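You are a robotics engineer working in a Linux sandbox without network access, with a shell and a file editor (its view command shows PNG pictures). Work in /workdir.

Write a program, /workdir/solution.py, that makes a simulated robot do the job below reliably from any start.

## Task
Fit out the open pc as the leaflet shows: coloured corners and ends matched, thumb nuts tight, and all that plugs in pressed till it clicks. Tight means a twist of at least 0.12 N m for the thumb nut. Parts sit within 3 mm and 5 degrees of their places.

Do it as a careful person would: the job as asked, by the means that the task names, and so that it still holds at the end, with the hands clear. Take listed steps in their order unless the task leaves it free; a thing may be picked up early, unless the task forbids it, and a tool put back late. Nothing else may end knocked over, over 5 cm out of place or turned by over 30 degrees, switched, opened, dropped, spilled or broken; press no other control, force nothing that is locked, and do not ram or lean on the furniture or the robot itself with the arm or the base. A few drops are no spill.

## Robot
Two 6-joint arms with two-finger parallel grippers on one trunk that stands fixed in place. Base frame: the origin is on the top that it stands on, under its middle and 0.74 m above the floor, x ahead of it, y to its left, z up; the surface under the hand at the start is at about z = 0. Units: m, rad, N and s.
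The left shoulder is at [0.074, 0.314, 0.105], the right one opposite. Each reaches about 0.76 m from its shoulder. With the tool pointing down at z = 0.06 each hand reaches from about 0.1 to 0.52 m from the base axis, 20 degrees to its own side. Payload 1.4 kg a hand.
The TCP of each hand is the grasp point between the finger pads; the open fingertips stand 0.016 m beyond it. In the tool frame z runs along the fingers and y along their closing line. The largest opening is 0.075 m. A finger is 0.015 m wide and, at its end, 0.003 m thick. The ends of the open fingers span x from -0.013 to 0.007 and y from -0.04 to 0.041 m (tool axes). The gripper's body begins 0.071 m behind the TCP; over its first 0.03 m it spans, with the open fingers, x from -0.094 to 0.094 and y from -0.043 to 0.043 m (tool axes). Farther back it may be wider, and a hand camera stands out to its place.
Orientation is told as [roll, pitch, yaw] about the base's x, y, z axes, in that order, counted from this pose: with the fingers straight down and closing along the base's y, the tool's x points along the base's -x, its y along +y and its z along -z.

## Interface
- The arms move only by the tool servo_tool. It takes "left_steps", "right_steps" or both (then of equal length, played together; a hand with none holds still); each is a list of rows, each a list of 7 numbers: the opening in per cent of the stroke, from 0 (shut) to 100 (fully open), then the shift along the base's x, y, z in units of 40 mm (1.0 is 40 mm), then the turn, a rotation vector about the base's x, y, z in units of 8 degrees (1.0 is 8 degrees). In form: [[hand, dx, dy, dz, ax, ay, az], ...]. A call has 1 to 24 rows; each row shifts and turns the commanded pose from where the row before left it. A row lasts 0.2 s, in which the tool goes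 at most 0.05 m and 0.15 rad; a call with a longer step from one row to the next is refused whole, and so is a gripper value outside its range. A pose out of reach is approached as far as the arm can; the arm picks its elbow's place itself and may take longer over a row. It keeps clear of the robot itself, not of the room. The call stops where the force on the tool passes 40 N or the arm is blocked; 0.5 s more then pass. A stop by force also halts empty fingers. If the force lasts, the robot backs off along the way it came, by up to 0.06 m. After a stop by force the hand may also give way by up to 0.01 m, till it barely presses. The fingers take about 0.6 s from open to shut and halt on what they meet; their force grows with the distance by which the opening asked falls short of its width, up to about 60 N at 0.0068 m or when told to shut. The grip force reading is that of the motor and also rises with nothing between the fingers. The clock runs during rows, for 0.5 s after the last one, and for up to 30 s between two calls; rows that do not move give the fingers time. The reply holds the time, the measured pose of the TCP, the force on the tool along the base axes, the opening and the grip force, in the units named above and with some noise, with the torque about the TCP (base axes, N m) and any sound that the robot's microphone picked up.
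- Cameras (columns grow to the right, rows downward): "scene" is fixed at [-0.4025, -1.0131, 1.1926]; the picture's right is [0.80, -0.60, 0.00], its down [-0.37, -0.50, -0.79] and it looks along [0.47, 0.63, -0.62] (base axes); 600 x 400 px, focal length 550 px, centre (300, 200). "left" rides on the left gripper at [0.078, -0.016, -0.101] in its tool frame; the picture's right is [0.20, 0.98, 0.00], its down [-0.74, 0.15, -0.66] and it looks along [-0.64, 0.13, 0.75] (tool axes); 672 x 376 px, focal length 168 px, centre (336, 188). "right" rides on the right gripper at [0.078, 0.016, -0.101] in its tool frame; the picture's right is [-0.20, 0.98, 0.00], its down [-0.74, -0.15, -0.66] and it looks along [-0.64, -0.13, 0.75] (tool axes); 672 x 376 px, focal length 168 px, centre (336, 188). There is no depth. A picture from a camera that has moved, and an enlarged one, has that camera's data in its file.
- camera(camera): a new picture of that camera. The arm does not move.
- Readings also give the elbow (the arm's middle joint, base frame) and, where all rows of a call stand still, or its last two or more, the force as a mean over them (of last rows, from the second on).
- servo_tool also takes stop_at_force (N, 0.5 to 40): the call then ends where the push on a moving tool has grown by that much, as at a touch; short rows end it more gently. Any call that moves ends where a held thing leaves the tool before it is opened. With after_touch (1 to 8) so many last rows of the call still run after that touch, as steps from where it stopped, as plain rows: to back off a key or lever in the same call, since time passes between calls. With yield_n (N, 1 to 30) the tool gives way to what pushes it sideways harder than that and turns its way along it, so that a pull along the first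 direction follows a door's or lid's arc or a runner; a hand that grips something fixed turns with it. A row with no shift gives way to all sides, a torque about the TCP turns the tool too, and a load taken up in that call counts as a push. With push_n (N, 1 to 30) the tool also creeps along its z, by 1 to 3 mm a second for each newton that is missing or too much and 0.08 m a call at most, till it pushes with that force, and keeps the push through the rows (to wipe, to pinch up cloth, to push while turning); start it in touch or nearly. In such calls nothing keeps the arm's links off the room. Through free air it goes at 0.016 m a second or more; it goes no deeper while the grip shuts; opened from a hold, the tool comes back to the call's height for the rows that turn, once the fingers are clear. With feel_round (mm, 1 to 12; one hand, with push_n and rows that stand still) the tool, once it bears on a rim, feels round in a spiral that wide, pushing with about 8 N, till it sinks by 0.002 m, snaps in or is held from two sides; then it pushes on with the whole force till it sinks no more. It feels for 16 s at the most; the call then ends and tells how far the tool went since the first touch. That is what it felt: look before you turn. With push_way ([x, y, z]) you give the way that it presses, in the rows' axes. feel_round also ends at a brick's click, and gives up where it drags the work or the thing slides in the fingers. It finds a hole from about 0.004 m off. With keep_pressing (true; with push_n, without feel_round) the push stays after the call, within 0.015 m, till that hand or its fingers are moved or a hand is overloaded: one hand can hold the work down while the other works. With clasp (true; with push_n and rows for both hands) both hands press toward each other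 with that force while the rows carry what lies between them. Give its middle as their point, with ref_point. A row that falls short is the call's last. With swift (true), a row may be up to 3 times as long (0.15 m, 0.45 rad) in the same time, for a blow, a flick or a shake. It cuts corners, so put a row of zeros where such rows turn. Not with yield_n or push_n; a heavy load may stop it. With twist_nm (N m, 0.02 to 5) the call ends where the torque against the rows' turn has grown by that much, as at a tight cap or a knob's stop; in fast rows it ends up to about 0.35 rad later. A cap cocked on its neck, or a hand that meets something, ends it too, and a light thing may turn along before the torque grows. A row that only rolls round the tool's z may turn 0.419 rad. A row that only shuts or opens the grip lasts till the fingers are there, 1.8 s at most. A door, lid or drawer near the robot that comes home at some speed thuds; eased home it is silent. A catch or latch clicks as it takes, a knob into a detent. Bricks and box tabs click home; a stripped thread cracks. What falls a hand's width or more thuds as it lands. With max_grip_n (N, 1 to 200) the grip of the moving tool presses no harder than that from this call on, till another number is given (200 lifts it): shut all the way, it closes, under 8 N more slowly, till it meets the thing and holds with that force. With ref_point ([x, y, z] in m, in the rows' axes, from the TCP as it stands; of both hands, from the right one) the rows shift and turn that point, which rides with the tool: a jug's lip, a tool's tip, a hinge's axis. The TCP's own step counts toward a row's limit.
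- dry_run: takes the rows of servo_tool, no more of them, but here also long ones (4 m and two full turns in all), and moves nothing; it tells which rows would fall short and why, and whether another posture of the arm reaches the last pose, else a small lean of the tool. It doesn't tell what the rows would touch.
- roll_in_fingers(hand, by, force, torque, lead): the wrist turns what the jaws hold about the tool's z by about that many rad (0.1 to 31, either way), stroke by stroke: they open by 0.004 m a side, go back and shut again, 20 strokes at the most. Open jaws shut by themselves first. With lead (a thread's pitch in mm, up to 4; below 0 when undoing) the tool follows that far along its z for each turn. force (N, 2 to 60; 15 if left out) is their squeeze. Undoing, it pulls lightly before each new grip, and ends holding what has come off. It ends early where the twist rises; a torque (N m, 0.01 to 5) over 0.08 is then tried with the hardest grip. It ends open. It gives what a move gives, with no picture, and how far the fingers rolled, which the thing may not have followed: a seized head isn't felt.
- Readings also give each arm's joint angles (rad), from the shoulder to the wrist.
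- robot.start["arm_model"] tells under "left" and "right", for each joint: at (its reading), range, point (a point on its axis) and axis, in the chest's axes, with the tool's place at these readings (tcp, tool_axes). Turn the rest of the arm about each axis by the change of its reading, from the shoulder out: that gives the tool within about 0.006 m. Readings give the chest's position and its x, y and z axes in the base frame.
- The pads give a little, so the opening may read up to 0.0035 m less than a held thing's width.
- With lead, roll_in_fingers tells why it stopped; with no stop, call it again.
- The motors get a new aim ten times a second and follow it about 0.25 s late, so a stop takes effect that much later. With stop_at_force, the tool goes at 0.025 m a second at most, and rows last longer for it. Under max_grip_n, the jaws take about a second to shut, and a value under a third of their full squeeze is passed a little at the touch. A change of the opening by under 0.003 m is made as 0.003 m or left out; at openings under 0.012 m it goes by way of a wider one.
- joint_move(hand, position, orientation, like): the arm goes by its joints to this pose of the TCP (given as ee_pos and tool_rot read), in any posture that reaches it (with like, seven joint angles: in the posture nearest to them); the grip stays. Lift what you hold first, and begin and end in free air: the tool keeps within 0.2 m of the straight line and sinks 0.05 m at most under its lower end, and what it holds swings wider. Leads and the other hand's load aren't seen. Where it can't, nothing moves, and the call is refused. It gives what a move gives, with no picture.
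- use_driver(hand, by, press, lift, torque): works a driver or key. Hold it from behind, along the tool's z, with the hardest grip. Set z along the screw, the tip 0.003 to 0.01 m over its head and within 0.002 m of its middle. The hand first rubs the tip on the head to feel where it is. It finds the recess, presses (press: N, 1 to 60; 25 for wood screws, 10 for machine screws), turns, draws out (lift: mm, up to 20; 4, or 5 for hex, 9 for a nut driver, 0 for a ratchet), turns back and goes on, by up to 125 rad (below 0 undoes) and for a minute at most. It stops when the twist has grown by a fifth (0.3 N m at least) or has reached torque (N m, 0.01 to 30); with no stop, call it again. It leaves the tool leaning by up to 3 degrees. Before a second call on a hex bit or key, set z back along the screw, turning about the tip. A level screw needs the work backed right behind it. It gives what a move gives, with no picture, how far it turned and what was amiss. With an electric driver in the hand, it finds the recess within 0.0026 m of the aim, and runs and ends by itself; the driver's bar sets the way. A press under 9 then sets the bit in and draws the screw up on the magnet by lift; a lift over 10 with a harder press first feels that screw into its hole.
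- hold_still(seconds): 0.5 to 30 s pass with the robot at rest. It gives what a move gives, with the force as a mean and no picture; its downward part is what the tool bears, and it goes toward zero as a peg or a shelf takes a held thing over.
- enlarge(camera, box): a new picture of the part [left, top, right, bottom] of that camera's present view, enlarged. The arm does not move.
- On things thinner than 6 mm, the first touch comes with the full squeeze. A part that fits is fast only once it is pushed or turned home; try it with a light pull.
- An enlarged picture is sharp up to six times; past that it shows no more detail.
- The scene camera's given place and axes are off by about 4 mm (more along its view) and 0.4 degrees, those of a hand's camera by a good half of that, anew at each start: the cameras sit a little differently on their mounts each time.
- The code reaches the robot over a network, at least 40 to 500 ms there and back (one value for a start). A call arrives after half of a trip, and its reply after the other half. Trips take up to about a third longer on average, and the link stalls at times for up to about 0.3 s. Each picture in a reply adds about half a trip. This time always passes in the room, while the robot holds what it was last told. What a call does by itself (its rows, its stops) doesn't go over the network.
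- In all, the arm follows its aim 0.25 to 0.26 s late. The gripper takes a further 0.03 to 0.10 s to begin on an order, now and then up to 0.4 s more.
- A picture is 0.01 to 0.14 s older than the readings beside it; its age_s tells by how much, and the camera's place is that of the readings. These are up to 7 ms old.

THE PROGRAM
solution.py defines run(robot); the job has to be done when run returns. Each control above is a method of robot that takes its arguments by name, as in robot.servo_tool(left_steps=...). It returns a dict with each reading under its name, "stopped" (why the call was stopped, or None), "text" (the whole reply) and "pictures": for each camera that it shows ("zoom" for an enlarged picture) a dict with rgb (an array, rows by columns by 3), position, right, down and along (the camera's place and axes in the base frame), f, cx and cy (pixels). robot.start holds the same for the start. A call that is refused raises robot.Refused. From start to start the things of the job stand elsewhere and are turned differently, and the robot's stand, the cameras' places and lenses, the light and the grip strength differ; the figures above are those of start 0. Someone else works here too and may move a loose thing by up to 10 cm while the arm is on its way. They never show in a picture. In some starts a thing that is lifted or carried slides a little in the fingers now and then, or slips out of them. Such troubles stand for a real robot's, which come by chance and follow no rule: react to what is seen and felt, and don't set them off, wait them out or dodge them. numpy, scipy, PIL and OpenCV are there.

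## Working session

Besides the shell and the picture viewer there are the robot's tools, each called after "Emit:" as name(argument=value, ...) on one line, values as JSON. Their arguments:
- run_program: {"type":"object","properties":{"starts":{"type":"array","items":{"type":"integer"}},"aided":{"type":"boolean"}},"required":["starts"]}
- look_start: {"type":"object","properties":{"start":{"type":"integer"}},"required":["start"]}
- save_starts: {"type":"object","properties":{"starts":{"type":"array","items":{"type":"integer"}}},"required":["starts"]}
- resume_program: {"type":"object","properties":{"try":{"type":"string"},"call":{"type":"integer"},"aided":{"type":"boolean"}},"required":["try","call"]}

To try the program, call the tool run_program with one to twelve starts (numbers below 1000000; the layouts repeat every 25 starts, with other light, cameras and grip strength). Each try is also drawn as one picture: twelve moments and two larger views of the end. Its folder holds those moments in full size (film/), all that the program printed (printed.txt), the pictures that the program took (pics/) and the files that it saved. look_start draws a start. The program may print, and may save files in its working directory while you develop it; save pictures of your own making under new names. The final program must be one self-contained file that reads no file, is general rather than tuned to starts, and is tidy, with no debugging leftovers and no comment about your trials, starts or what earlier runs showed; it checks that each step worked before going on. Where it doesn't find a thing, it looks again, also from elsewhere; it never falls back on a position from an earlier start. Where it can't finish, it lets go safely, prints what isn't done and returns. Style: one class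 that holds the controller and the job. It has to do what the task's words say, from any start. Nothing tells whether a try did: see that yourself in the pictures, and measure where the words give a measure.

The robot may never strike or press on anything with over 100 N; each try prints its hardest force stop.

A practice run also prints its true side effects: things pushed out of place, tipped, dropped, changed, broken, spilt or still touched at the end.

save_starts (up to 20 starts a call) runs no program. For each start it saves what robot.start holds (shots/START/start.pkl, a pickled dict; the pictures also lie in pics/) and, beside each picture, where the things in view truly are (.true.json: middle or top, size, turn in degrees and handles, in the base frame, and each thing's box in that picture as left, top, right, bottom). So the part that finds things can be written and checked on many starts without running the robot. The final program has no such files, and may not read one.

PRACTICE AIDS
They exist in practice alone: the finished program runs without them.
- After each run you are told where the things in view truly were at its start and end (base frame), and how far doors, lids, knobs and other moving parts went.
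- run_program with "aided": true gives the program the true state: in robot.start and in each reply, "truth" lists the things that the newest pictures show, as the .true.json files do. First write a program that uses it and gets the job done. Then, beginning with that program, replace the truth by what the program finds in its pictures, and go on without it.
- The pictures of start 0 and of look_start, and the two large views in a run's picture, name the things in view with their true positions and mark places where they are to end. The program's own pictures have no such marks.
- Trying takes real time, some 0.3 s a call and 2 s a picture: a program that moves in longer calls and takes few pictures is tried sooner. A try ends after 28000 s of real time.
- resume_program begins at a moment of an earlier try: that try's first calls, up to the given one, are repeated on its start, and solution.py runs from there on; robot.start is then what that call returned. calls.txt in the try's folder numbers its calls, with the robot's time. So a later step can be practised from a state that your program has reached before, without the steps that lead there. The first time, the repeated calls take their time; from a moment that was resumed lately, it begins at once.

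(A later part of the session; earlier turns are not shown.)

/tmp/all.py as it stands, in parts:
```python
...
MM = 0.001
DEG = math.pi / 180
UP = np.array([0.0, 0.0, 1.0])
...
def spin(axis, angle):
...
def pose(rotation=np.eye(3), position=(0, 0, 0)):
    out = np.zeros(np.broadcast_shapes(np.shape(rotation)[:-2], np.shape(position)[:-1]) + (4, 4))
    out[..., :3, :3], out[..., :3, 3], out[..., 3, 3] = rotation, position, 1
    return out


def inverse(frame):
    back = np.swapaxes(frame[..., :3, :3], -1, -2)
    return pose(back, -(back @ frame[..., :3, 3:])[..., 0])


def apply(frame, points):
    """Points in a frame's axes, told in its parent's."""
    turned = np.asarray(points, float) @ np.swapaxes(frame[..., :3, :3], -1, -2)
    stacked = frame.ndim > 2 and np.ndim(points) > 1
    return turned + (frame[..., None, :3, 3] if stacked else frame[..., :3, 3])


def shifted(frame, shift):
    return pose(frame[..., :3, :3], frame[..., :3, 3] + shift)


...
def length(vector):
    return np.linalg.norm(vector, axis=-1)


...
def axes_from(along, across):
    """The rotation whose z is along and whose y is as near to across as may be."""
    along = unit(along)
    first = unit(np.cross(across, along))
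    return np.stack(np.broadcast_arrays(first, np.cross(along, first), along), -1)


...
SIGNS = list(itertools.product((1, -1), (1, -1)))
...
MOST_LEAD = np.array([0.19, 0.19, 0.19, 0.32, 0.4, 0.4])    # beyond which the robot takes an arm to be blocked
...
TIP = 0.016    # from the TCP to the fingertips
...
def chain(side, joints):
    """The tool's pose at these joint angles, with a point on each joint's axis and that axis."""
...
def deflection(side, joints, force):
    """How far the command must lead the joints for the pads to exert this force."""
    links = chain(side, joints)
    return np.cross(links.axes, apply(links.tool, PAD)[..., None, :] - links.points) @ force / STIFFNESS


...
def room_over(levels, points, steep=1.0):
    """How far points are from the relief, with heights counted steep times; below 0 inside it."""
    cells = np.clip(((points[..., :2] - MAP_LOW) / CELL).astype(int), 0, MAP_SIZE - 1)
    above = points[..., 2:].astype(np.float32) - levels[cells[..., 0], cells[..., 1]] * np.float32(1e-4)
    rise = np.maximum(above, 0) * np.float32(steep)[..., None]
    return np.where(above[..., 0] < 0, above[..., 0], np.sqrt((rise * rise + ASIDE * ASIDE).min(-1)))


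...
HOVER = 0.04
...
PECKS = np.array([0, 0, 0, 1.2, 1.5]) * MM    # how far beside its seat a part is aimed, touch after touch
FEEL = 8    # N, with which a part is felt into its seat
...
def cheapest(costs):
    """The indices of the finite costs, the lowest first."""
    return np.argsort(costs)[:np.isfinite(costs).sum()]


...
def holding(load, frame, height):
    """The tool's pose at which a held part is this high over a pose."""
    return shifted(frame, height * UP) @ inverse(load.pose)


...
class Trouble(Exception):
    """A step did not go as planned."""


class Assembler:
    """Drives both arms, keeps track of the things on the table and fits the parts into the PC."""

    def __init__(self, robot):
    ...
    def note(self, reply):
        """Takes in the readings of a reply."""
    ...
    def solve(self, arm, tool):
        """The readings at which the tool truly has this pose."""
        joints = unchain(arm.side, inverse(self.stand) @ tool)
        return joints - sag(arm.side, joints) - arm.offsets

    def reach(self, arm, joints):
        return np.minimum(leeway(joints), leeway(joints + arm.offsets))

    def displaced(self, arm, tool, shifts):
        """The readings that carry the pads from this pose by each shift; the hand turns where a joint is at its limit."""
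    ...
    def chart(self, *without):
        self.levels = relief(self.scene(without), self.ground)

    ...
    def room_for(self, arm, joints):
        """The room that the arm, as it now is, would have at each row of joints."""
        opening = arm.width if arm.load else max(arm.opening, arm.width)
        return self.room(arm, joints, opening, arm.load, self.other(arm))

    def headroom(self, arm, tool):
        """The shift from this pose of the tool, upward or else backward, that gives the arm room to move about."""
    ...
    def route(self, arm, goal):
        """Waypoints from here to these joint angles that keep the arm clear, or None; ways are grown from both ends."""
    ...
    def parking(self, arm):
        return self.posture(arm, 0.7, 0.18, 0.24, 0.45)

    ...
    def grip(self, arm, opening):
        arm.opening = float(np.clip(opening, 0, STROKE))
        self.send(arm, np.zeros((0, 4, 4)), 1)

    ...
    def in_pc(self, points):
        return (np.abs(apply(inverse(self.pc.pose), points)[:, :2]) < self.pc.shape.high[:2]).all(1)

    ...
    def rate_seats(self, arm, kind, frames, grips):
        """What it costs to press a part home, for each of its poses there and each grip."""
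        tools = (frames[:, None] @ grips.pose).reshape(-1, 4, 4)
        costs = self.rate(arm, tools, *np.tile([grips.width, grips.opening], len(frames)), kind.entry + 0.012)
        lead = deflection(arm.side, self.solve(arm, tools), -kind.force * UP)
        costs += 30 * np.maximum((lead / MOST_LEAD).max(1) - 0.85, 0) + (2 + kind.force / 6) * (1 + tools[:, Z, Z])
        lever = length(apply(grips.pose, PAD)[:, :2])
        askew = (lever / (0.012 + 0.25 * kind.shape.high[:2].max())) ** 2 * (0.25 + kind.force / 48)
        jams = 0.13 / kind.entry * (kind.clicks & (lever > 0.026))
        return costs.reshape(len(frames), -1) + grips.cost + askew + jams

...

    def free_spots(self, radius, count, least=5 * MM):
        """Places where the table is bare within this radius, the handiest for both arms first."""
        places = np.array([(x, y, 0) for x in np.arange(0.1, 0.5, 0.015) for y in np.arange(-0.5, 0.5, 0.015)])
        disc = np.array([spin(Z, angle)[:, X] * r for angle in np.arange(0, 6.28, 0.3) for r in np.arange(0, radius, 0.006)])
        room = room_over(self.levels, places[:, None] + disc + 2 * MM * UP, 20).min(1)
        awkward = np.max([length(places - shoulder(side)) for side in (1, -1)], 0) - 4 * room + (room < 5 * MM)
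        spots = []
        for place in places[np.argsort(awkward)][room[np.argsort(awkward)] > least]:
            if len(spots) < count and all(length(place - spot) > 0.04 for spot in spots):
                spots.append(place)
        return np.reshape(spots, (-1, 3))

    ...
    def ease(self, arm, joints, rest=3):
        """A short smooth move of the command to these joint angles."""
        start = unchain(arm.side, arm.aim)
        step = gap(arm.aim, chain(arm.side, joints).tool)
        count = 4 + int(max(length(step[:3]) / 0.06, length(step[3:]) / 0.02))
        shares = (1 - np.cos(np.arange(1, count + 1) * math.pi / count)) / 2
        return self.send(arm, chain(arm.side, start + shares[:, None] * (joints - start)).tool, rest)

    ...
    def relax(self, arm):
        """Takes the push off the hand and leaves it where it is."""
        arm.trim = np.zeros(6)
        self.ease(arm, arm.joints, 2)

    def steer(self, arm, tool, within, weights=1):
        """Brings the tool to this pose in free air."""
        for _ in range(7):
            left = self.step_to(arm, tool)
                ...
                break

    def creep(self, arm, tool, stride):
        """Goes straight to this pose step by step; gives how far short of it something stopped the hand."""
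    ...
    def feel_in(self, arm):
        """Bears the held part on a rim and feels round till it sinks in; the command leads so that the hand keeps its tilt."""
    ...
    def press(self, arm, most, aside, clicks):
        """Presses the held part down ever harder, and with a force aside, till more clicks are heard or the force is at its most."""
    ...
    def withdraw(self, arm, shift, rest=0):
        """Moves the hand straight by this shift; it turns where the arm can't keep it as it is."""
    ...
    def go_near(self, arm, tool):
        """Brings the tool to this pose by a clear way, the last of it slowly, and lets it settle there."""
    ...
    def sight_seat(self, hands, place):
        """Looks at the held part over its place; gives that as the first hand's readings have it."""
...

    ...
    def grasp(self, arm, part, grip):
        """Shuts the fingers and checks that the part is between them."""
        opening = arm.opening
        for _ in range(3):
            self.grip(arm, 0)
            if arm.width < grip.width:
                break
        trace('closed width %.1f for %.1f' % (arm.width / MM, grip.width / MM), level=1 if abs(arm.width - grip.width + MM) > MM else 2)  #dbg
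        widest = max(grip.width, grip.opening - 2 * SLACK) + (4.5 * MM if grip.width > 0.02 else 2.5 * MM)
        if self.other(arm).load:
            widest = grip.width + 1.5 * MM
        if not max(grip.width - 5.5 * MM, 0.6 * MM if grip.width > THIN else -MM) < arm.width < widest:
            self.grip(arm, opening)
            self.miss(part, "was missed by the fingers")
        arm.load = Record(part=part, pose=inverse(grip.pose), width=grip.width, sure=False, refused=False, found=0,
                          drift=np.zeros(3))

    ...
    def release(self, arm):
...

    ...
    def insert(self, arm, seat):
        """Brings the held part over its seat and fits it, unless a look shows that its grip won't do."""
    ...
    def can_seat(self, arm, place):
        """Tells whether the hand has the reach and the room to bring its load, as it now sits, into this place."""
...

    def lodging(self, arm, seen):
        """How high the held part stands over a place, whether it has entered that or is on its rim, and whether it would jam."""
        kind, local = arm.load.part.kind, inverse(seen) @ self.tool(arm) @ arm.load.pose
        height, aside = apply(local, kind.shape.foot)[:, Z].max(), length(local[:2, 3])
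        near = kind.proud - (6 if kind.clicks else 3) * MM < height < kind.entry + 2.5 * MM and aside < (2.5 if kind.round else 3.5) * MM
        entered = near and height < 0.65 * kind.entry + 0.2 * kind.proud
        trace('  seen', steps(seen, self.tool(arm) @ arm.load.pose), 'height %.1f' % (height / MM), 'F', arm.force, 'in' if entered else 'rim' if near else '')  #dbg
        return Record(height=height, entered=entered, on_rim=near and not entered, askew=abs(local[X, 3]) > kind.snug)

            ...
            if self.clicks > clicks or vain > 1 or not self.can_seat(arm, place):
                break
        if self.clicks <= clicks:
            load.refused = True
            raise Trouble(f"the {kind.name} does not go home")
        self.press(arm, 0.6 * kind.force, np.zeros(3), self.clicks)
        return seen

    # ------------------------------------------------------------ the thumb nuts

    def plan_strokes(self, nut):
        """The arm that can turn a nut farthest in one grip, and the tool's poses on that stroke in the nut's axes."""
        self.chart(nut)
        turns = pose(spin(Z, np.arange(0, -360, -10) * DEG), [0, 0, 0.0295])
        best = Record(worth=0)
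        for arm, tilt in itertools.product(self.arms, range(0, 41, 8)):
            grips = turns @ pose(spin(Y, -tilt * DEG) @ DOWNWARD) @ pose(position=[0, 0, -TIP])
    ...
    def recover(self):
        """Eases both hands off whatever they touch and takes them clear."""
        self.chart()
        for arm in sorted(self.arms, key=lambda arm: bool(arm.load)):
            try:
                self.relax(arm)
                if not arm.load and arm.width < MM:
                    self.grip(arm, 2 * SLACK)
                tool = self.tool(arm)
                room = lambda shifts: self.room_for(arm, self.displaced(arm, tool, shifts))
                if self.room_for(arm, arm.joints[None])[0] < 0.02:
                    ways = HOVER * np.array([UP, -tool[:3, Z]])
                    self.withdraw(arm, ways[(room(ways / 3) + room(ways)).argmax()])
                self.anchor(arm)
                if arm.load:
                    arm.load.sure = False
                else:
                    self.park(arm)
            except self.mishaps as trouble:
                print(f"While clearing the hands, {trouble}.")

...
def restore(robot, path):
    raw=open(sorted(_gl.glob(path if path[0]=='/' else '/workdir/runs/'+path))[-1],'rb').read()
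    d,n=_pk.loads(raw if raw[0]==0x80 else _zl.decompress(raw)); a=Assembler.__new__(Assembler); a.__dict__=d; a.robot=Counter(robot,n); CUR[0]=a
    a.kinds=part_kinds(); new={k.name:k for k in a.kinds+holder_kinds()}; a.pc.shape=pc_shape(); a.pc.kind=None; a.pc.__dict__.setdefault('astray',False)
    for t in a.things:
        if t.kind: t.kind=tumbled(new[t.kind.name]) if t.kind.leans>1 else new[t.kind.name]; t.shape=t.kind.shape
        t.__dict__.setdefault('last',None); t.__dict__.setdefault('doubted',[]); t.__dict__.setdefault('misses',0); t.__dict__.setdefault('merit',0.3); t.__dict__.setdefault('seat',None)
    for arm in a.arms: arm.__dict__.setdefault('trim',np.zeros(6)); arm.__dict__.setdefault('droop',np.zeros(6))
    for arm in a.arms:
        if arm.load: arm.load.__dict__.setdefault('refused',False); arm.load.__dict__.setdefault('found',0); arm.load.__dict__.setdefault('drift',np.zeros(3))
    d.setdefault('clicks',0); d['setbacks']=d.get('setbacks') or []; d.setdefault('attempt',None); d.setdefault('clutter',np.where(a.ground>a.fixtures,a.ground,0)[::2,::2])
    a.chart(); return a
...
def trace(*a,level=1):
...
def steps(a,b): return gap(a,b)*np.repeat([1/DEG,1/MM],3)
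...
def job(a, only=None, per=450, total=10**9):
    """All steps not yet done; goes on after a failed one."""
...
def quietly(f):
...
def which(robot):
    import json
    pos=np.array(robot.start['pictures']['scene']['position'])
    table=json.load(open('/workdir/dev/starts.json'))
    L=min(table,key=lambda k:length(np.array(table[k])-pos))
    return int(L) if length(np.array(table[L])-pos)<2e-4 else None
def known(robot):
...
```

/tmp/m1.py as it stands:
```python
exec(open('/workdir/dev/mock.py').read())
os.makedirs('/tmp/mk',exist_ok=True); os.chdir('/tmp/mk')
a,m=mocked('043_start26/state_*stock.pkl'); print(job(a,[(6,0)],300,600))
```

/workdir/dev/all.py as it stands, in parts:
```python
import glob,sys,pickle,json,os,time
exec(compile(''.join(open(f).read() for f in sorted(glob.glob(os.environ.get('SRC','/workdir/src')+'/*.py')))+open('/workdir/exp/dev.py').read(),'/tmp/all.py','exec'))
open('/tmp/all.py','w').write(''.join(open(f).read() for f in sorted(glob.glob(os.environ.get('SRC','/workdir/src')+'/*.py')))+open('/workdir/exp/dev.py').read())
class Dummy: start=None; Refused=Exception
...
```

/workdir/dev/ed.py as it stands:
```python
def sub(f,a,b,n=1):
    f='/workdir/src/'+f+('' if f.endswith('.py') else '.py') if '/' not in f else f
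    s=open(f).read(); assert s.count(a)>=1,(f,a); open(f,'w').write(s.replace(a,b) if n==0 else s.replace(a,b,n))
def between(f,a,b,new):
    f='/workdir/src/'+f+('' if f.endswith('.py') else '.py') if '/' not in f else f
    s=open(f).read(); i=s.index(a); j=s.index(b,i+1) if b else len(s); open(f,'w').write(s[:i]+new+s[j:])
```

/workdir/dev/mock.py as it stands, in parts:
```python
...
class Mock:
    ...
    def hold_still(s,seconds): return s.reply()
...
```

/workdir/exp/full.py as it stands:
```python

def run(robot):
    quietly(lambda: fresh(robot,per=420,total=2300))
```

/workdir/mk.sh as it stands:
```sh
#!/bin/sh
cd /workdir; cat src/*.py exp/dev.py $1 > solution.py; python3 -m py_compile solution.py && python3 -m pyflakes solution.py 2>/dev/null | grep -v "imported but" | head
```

```bash
cd /workdir; cat > /tmp/e2.py <<'EOF'
import sys; sys.path.insert(0,'/workdir/dev')
from ed import sub,between
between('m_hand','    def lodging(','    # ------------------------------------------------------------ the thumb nuts','''    def lodging(self, arm, seen, margin=0):
        """How high the held part stands over its place as seen, and whether it has entered that or is squarely on its rim."""
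        load, kind = arm.load, arm.load.part.kind
        local = inverse(seen) @ self.tool(arm) @ load.pose
        height, aside = apply(local, kind.shape.foot)[:, Z].max(), length(local[:2, 3])
        near = kind.proud - (6 if kind.clicks else 3) * MM < height < kind.entry + 2.5 * MM
        near &= aside < (2.5 if kind.round else 3.5) * MM + margin
        entered = near and height < 0.65 * kind.entry + 0.2 * kind.proud
        square = abs(local[X, 3]) < kind.snug * (1 + len(load.drifts) / 8)
        trace('  seen', steps(seen, self.tool(arm) @ arm.load.pose), 'height %.1f' % (height / MM), 'F', arm.force, 'in' if entered else 'rim' if near and square else 'askew' if near else '')  #dbg
        return Record(seen=seen, height=height, entered=entered, on_rim=near and square and not entered)

    def touch_down(self, hands, place, seen, peck):
        """Lowers the held part till it touches, allowing for how it has drifted on that way before; gives its lodging."""
        arm, load, clicks = hands[0], hands[0].load, self.clicks
        kind = load.part.kind
        beside = lambda frame: (self.tool(arm) @ load.pose - frame)[:3, 3] * [1, 1, 0]
        peck = peck * spin(Z, self.random.uniform(0, 2 * math.pi))[:, X] * [math.isinf(kind.snug), 1, 0]
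        aim = shifted(seen, seen[:3, :3] @ peck - sum(load.drifts) / (len(load.drifts) + 1))
        self.steer(arm, holding(load, aim, kind.entry + 0.003), 0.5 * MM, [1, 1, 0.25])
        self.creep(arm, holding(load, aim, -3 * MM), 3 * MM)
        trace('touch aimed', (aim - seen)[:2, 3] / MM, 'click' if self.clicks > clicks else '')  #dbg
        felt, drift = self.lodging(arm, seen), beside(aim) - beside(seen) / 2
        if self.clicks > clicks:
            return felt
        seen = self.sight_seat(hands, place)
        load.drifts.append(np.clip(drift + beside(seen) / 2, -2.5 * MM, 2.5 * MM))
        return self.lodging(arm, seen, 3 * MM * (kind.round and felt.entered))

    def push_home(self, hands, place):
        """Feels the held part into its place and presses it; gives the place as the hand's readings have it."""
        arm, load, clicks, vain = hands[0], hands[0].load, self.clicks, 0
        kind, seen = load.part.kind, self.sight_seat(hands, place)
        for peck in PECKS:
            lodged = self.touch_down(hands, place, seen, peck)
            if self.clicks <= clicks and kind.force > FEEL and lodged.on_rim:
                self.feel_in(arm)
                if self.clicks <= clicks:
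                    lodged = self.lodging(arm, self.sight_seat(hands, place))
            seen = lodged.seen
            if self.clicks > clicks:
                break
            if load.found < 0.2 and not kind.clicks:
                raise Trouble(f"the {kind.name} has shifted in the fingers")
            if lodged.entered or (lodged.on_rim and peck and kind.entry < 0.01):
                miss = (seen - self.tool(arm) @ load.pose)[:3, 3] * [1, 1, 0]
                self.press(arm, kind.force, 3 * miss / max(length(miss), 0.8 * MM), clicks)
                if self.clicks > clicks or not kind.clicks:
                    return seen
                vain += 1
            else:
                self.relax(arm)
                vain += lodged.height > kind.entry + 2.5 * MM
            self.lift_out(arm, kind.entry - min(lodged.height, kind.entry))
            if self.clicks <= clicks:
                seen = self.sight_seat(hands, place)
            if self.clicks > clicks or vain > 1 or not self.can_seat(arm, place):
                break
        if self.clicks <= clicks:
            load.refused = True
            raise Trouble(f"the {kind.name} does not go home")
        self.press(arm, 0.6 * kind.force, np.zeros(3), self.clicks)
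        return seen

    def pull(self, arm, forces):
        """Pulls the held part upward with one force after the other; tells whether it came free or clicked home."""
        joints, start, clicks = arm.joints, self.tool(arm), self.clicks
        for force in forces:
            halted = self.ease(arm, joints + deflection(arm.side, joints, force * UP), 2)["halt"]
            gave = self.clicks > clicks or (arm.force[Z] > -7 and (self.tool(arm) - start)[Z, 3] > 7 * MM)
            trace('   pull', force, 'moved', (self.tool(arm) - start)[:3, 3] / MM, 'F', arm.force, 'gave' if gave else '')  #dbg
            if halted or gave:
                break
        self.relax(arm)
        return gave

    def hold_down(self, arm, point):
        """Bears on the PC near a point with the shut fingertips, if there is a way to."""
        try:
            tool = self.plan_hold(arm, point)
            self.grip(arm, 0)
            self.go_near(arm, tool)
            self.creep(arm, shifted(tool, -0.024 * UP), 6 * MM)
            self.ease(arm, arm.joints + deflection(arm.side, arm.joints, -HOLD * UP), 2)
            trace('holding down', (self.tool(arm) - tool)[:3, 3] / MM, 'F', arm.force, 'at', apply(inverse(self.pc.pose) @ tool, TIP * UP) / MM, 'tilt %.0f' % (math.acos(-tool[Z, Z]) / DEG))  #dbg
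        except self.mishaps as trouble:
            print(f"The PC is not held down: {trouble}.")
            isinstance(trouble, (ValueError, IndexError)) and print('CRASH', _tb.format_exc()[-1200:])  #dbg

    def lift_out(self, arm, depth):
        """Lifts the held part from this depth out of its seat; where it sticks, the other hand holds the PC down."""
        other, part, clicks = self.other(arm), arm.load.part, self.clicks
        if depth < MM or not part.kind.clicks:
            self.withdraw(arm, (depth + 4 * MM) * UP, 2)
        elif not self.pull(arm, [12]):
            self.hold_down(other, part.pose[:3, 3])
            gave = self.pull(arm, [16, 21, 26, 31])
            self.relax(other)
            self.withdraw(other, 0.5 * HOVER * UP)
            if not gave:
                self.release(arm)
                raise Impasse(f"the {part.kind.name} is stuck half way in its seat")
            if self.clicks <= clicks:
                raise Trouble(f"the {part.kind.name} jammed and was drawn out again")

''')
sub('m_hand',"found=0,\n                          drift=np.zeros(3))","found=0, drifts=[])")
sub('f_plan',"PITCH =","HOLD = 18    # N, with which the PC is held down against a pull\nPITCH =")
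sub('g_robot','''    """A step did not go as planned."""
''','''    """A step did not go as planned."""


class Impasse(Trouble):
    """A trouble after which another try would do harm."""
''')
sub('n_job','''            except self.mishaps as trouble:
                print(f"Trying again''','''            except Impasse:
                raise
            except self.mishaps as trouble:
                print(f"Trying again''')
sub('j_plan',"""        costs += 30 * np.maximum((lead / MOST_LEAD).max(1) - 0.85, 0) + (2 + kind.force / 6) * (1 + tools[:, Z, Z])
""","""        costs += (30 if math.isinf(kind.snug) else 80) * np.maximum((lead / MOST_LEAD).max(1) - 0.85, 0)
        costs += (2 + kind.force / 6) * (1 + tools[:, Z, Z])
""")
sub('j_plan',"    def free_spots(",'''    def plan_hold(self, arm, point):
        """The tool's pose, close over the bare board or floor near a point, from which a shut hand best holds the PC down."""
        count, other = 30000, self.other(arm)
        spots = self.random.normal(point * [1, 1, 0], [0.05, 0.05, 0], (count, 3))
        heights = -room_over(self.levels, spots[:, None] + np.c_[7 * MM * np.array(SIGNS), np.zeros(4)])
        turns = axes_from(self.random.normal([0, 0, -1], [0.6, 0.6, 0], (count, 3)), self.random.normal(size=(count, 3)))
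        tools = pose(turns, spots + (heights[:, :1] + 0.018) * UP - TIP * turns[..., Z])
        tools = tools[self.in_pc(spots) & (heights.max(1) < 0.014) & (np.ptp(heights, axis=1) < MM)]
        tools = tools[self.reach(arm, self.solve(arm, tools)) > 0.08][:1500]
        joints = self.solve(arm, tools)
        risen = Record(**{**vars(other), "joints": self.displaced(other, self.tool(other), HOVER * UP[None])[0]})
        room = np.minimum(self.room(arm, joints, 0, None, other), self.room(arm, joints, 0, None, risen))
        strain = (np.abs(deflection(arm.side, joints, -HOLD * UP)) / MOST_LEAD).max(1)
        costs = length((tools[:, :3, 3] - point)[:, :2]) / 0.02 + 30 * np.maximum(strain - 0.7, 0) - 100 * room
        if not (room > 7 * MM).any():
            raise Trouble(f"there is no room for the {arm.name} hand")
        return tools[np.where(room > 7 * MM, costs, np.inf).argmin()]

    def free_spots(''')
sub('/workdir/exp/dev.py',"setdefault('drift',np.zeros(3))","setdefault('drifts',[])")
EOF
python3 /tmp/e2.py; ./mk.sh exp/full.py; cat > /tmp/ph.py <<'EOF'
exec(open('/workdir/dev/all.py').read())
for L in range(74,86):
    a=restore(Dummy(),'047_start%d/state_*after_5_0.pkl'%L); k=a.kinds[6]; part=[t for t in a.things if t.kind and t.kind.name==k.name][0]; out=[]
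    for seat in k.seats:
        frame=a.pc.pose@pose(position=seat); part.pose=None
        for x in a.arms: x.load=None; x.joints=a.parking(x); x.play=0*x.play
        a.chart(); C=[a.rate_seats(x,k,frame[None],k.grips)[0] for x in a.arms]
        for i in (0,1):
            if C[i].min()>12: continue
            for x in a.arms: x.load=None; x.joints=a.parking(x)
            arm=a.arms[i]; g=k.grips[C[i].argmin()]; arm.joints=a.solve(arm,frame@g.pose); arm.width=.006
            arm.load=Record(part=part,pose=inverse(g.pose),width=g.width); o=a.other(arm); t=time.time()
            try:
                T=a.plan_hold(o,frame[:3,3]); p=apply(inverse(frame)@T,TIP*UP); o.opening=o.width=0
                sh=a.headroom(o,T); r=a.route(o,a.displaced(o,T,sh[None])[0])
                out.append('%s%.0f d%.0f t%.0f r%.0f %s'%(arm.name[0],C[i].min(),length(p[:2])*1e3,math.acos(-T[2,2])/DEG,a.room_for(o,a.solve(o,T)[None])[0]*1e3,'ok' if r is not None else 'NOROUTE'))
            except Exception as e: out.append('%s%.0f %r'%(arm.name[0],C[i].min(),e))
    print(L,' | '.join(out),'%.1fs'%(time.time()-t))
EOF
python3 /tmp/ph.py | cut -c1-220
```

```text
74 l1 d80 t47 r7 ok | l0 d46 t33 r10 NOROUTE 2.3s
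75 l3 d85 t29 r18 ok | l1 d43 t38 r11 ok 1.5s
76 r2 d105 t26 r28 ok | r0 d63 t45 r12 ok 1.3s
77 l4 d26 t52 r7 ok | l6 d58 t46 r9 ok 1.4s
78 l1 d63 t50 r13 NOROUTE | l0 d46 t41 r12 ok 1.6s
79 l1 d25 t44 r7 ok | l0 d41 t38 r9 ok 1.5s
80 l6 d62 t45 r14 ok | l7 d54 t37 r15 ok 1.5s
81 l12 d39 t50 r9 ok | r11 d72 t49 r7 ok | r6 d94 t35 r16 NOROUTE 2.8s
82 l6 d73 t34 r14 ok | l7 d56 t34 r9 ok 1.4s
83 r6 d75 t41 r13 ok | r1 d93 t20 r16 ok 1.3s
84 l1 d54 t39 r12 ok | l0 d43 t45 r12 ok 1.6s
85 l1 d25 t49 r13 ok | l0 d44 t32 r8 ok 1.6s
```

```bash
cd /workdir; cat > /tmp/e3.py <<'EOF'
import sys; sys.path.insert(0,'/workdir/dev')
from ed import sub,between
between('j_plan',"        room = np.minimum(self.room(arm, joints, 0, None, other), self.room(arm, joints, 0, None, risen))","    def free_spots(",'''        room = np.minimum(self.room(arm, joints, 0, None, other), self.room(arm, joints, 0, None, risen))
        if not (room > 7 * MM).any():
            raise Trouble(f"there is no room for the {arm.name} hand")
        tools, joints, room = tools[room > 7 * MM], joints[room > 7 * MM], room[room > 7 * MM]
        way_out = self.room(arm, self.solve(arm, shifted(tools, HOVER * (UP - tools[:, :3, Z]))), 0, None, other)
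        strain = (np.abs(deflection(arm.side, joints, -HOLD * UP)) / MOST_LEAD).max(1)
        costs = length((tools[:, :3, 3] - point)[:, :2]) / 0.02 + 30 * np.maximum(strain - 0.7, 0)
        return tools[(costs - 100 * room - 100 * np.minimum(way_out, 0.04)).argmin()]

''')
EOF
python3 /tmp/e3.py; ./mk.sh exp/full.py; python3 /tmp/ph.py | cut -c1-220; ls runs/054_start65/*.pkl; sed -n '200,204p' runs/054_start65/calls.txt | cut -c1-150
```

```text
74 l1 d80 t47 r7 ok | l0 d46 t33 r10 NOROUTE 2.1s
75 l3 d91 t26 r17 ok | l1 d64 t34 r10 ok 1.2s
76 r2 d105 t26 r28 ok | r0 d113 t32 r24 ok 1.1s
77 l4 d71 t36 r13 ok | l6 d67 t29 r8 ok 1.2s
78 l1 d72 t34 r16 ok | l0 d61 t41 r9 ok 1.5s
79 l1 d64 t37 r8 ok | l0 d47 t39 r8 ok 1.2s
80 l6 d66 t44 r10 ok | l7 d54 t37 r15 ok 1.4s
81 l12 d81 t39 r12 ok | r11 d82 t40 r21 ok | r6 d101 t33 r13 ok 1.3s
82 l6 d73 t34 r14 ok | l7 d49 t47 r7 ok 1.4s
83 r6 d106 t25 r19 ok | r1 d107 t33 r26 ok 1.2s
84 l1 d72 t23 r16 ok | l0 d59 t38 r8 ok 1.3s
85 l1 d78 t26 r14 ok | l0 d64 t38 r9 ok 1.5s
runs/054_start65/state_0087_after_6_0.pkl
runs/054_start65/state_0247_trouble.pkl
runs/054_start65/state_0266_trouble.pkl
runs/054_start65/state_0329_trouble.pkl
runs/054_start65/state_0405_after_6_1.pkl
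200 364.7 s servo_tool
201 365.5 s joint_move
202 366.3 s joint_move
203 368.1 s servo_tool
204 369.5 s servo_tool
```

```bash
cd /workdir; cat > exp/r2.py <<'EOF'
def go(robot):
    a=restore(robot,'054_start65/state_0247_trouble.pkl'); a.robot.n=202
    a.note(a.robot.hold_still(seconds=0.5))
    for arm in a.arms: arm.aim=chain(arm.side,arm.joints).tool; arm.trim=np.zeros(6)
    arm=next(x for x in a.arms if x.load); arm.load.refused=False; arm.load.sure=True
    k=arm.load.part.kind; place=pose(position=k.seats[1]); a.chart(); a.clicks=1
    l=a.lodging(arm,a.sight_seat([arm,a.other(arm)],place))
    try: a.lift_out(arm,k.entry-l.height)
    except Trouble as t: print('TROUBLE',t); a.recover(); a.setbacks.append(a.attempt)
    return job(a,[(6,1)],200,200)
def run(robot):
    quietly(lambda: go(robot))
    print(''.join(' '.join(l.split())[:130]+'\n' for l in open('log.txt') if not any(w in l for w in ('register','load mem','anchored',' press ','felt'))))
EOF
./mk.sh exp/r2.py
```

```text
(no output)
```

Emit:
resume_program(try="054_start65", call=202)

```text
start 65: the program ran to its end; ended at 428 s after 33 calls; force stops 0; side effects: pc ram0 is still touched; picture: runs/055_start65/film.png
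truly, at the start (base frame, m): processor middle [0.172, -0.173, 0.023], turned -51.0 degrees; large heat sink middle [0.432, -0.216, 0.018], turned 82.0 degrees; white case fan middle [0.235, -0.258, 0.036], turned -51.0 degrees; power supply middle [0.571, -0.291, 0.028], turned -91.0 degrees; thumb nut middle [0.177, 0.064, 0.008], turned -84.0 degrees; thumb nut middle [0.461, -0.109, 0.008], turned 119.0 degrees; thumb nut middle [0.508, -0.08, 0.008], turned -103.0 degrees; thumb nut middle [0.485, -0.4, 0.008], turned 17.0 degrees; red cooler fan middle [0.553, -0.201, 0.008], turned 43.0 degrees; small heat sink middle [0.151, -0.029, 0.01], turned -37.0 degrees; memory module middle [0.25, 0.335, 0.029], turned -90.0 degrees; memory module middle [0.294, 0.335, 0.029], turned -90.0 degrees; graphics card middle [0.193, 0.35, 0.008], turned 86.0 degrees; network card middle [0.57, 0.327, 0.006], turned -152.0 degrees; disk drive middle [0.438, 0.335, 0.046], turned -90.0 degrees; disk drive middle [0.484, 0.335, 0.046], turned -90.0 degrees
truly, at the end (base frame, m): processor middle [0.172, -0.173, 0.023], turned -51.0 degrees; large heat sink middle [0.432, -0.216, 0.018], turned 82.0 degrees; white case fan middle [0.235, -0.258, 0.036], turned -51.0 degrees; power supply middle [0.571, -0.291, 0.028], turned -91.0 degrees; thumb nut middle [0.177, 0.064, 0.008], turned -84.0 degrees; thumb nut middle [0.508, -0.08, 0.008], turned -103.0 degrees; thumb nut middle [0.485, -0.4, 0.008], turned 17.0 degrees; red cooler fan middle [0.553, -0.201, 0.008], turned 43.0 degrees; small heat sink middle [0.151, -0.029, 0.01], turned -37.0 degrees; memory module middle [0.374, 0.015, 0.118], turned 0.0 degrees; memory module middle [0.39, 0.05, 0.033], turned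 0.0 degrees; graphics card middle [0.193, 0.35, 0.008], turned 86.0 degrees; network card middle [0.57, 0.327, 0.006], turned -152.0 degrees; disk drive middle [0.436, 0.335, 0.046], turned -90.0 degrees; disk drive middle [0.482, 0.335, 0.046], turned -90.0 degrees; open pc middle [0.368, 0.07, 0.02], turned -90.0 degrees
RESULT  calls 235 time 428 cpu 6
[205] seen [-0.3 -1.4 0.3 1.3 0.1 2.5] height 4.2 F [-0.3 0.9 1.1] in
[206] pull 12 moved [-1. 0.7 1.5] F [ 0.7 0.2 -10.9]
[217] holding down [ 0.2 -4.4 -21.7] F [-0.1 0.3 18.3] at [ 60.3 -101.9 24. ] tilt 37
[218] pull 16 moved [-1. 0.8 1.9] F [ 2.8 -2.1 -14.3]
[219] pull 21 moved [-1.4 0.1 3.3] F [ 3.5 -0.5 -17.6]
[220] pull 26 moved [-1.6 0.3 3.8] F [ 4.7 -1.2 -22.6]
[221] pull 31 moved [-16.7 -6.3 84.5] F [ 4.4 -2.3 1.5] gave
TROUBLE the memory module jammed and was drawn out again
audit pct 50 90 99 [ 3.6 49.1 75.4 0.3 5.1 11.7]
RESULT calls 235 time 428 cpu 6
```

```bash
cd /workdir; cat > /tmp/e4.py <<'EOF'
import sys; sys.path.insert(0,'/workdir/dev')
from ed import sub,between
sub('f_plan',"HOLD = 18 ","HOLD = 23 ")
sub('m_hand',"[16, 21, 26, 31]","[17, 22, 26, 30, 34, 38]")
sub('j_plan',"""        risen = Record(**{**vars(other), "joints": self.displaced(other, self.tool(other), HOVER * UP[None])[0]})
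        room = np.minimum(self.room(arm, joints, 0, None, other), self.room(arm, joints, 0, None, risen))
""","""        rising = self.displaced(other, self.tool(other), np.outer([0, HOVER, 2 * HOVER], UP))
        room = np.min([self.room(arm, joints, 0, None, Record(**{**vars(other), "joints": row})) for row in rising], 0)
""")
sub('j_plan',"strain - 0.7, 0","strain - 0.8, 0")
EOF
python3 /tmp/e4.py; ./mk.sh exp/full.py; python3 /tmp/ph.py | cut -c1-200 | grep -v "ok | [lr][0-9]* d[0-9]* t[0-9]* r[0-9]* ok [0-9]"
cat > exp/t2.py <<'EOF'
def go(robot):
    a=known(robot)
    if a.start_no in (79,80,81,67,77):
        Assembler.tighten=lambda s,n: True
        return job(a,[0,1,2],330,500)
    if a.start_no in (72,73,76):
        k=a.kinds[6]; real=Assembler.touch_down; n=[0]
        def biased(s,hands,place,seen,peck):
            n[0]+=1; first=n[0]==1
            if first: seen=shifted(seen,seen[:3,X]*(1.5*MM if s.start_no!=73 else -1.5*MM))
            l=real(s,hands,place,seen,peck)
            if first: l.on_rim=not l.entered; hands[0].load.drifts=[]
            return l
        Assembler.touch_down=biased
    return job(a,[6,7,(9,0)],330,460)
def run(robot):
    quietly(lambda: go(robot))
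EOF
timeout 300 python3 /tmp/m1.py 2>&1 | tail -2 | cut -c1-170; ./mk.sh exp/t2.py; rm -rf src_c15; cp -r src src_c15
```

```text
74 l1 d80 t47 r7 ok | l0 d46 t33 r10 NOROUTE 2.3s
audit pct 50 90 99 [0. 0. 0. 0. 0. 0.]
RESULT 6.0:77 calls 84 time 0 cpu 21
```

```bash
cd /workdir; cat > /tmp/e5.py <<'EOF'
import sys; sys.path.insert(0,'/workdir/dev')
from ed import sub,between
between('j_plan',"    def plan_hold(","    def free_spots(",'''    def plan_hold(self, arm, point):
        """The tool's pose, close over the bare board or floor near a point, from which a shut hand can hold the PC down."""
        count, other = 30000, self.other(arm)
        spots = self.random.normal(point * [1, 1, 0], [0.05, 0.05, 0], (count, 3))
        heights = -room_over(self.levels, spots[:, None] + np.c_[7 * MM * np.array(SIGNS), np.zeros(4)])
        turns = axes_from(self.random.normal([0, 0, -1], [0.6, 0.6, 0], (count, 3)), self.random.normal(size=(count, 3)))
        tools = pose(turns, spots + (heights[:, :1] + 0.018) * UP - TIP * turns[..., Z])
        tools = tools[self.in_pc(spots) & (heights.max(1) < 0.014) & (np.ptp(heights, axis=1) < MM)]
        tools = tools[self.reach(arm, self.solve(arm, tools)) > 0.08][:1500]
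        joints = self.solve(arm, tools)
        rising = self.displaced(other, self.tool(other), np.outer([0, HOVER, 2 * HOVER], UP))
        room = np.min([self.room(arm, joints, 0, None, Record(**{**vars(other), "joints": row})) for row in rising], 0)
        way_out = self.room(arm, self.solve(arm, shifted(tools, HOVER * (UP - tools[:, :3, Z]))), 0, None, other)
        strain = (np.abs(deflection(arm.side, joints, -HOLD * UP)) / MOST_LEAD).max(1)
        costs = length((tools[:, :3, 3] - point)[:, :2]) / 0.02 + 30 * np.maximum(strain - 0.8, 0)
        costs -= 100 * (room + np.minimum(way_out, 0.04))
        for tool in tools[cheapest(np.where(room > 7 * MM, costs, np.inf))[[0, 1, 3, 7, 15, 30]]]:
            if self.route(arm, self.displaced(arm, tool, self.headroom(arm, tool)[None])[0]):
                return tool
        raise Trouble(f"there is no way to it for the {arm.name} hand")

''')
sub('j_plan',"[[0, 1, 3, 7, 15, 30]]]:","[:24:3]]:")
sub('m_hand',"""            tool = self.plan_hold(arm, point)
            self.grip(arm, 0)
""","""            self.grip(arm, 0)
            tool = self.plan_hold(arm, point)
""")
EOF
python3 /tmp/e5.py; ./mk.sh exp/full.py; sed -i 's/o=a.other(arm); t=time.time()/o=a.other(arm); t=time.time(); o.opening=o.width=0/' /tmp/ph.py; python3 /tmp/ph.py | cut -c1-200 | head -4;  ./mk.sh exp/t2.py; rm -rf src_c15; cp -r src src_c15
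```

```text
74 l1 d80 t47 r7 ok | l0 d72 t41 r11 ok 2.2s
75 l3 d91 t26 r17 ok | l1 d64 t34 r10 ok 2.4s
76 r2 d98 t26 r9 ok | r0 d99 t33 r17 ok 1.8s
77 l4 d71 t36 r13 ok | l6 d67 t29 r8 ok 2.4s
```

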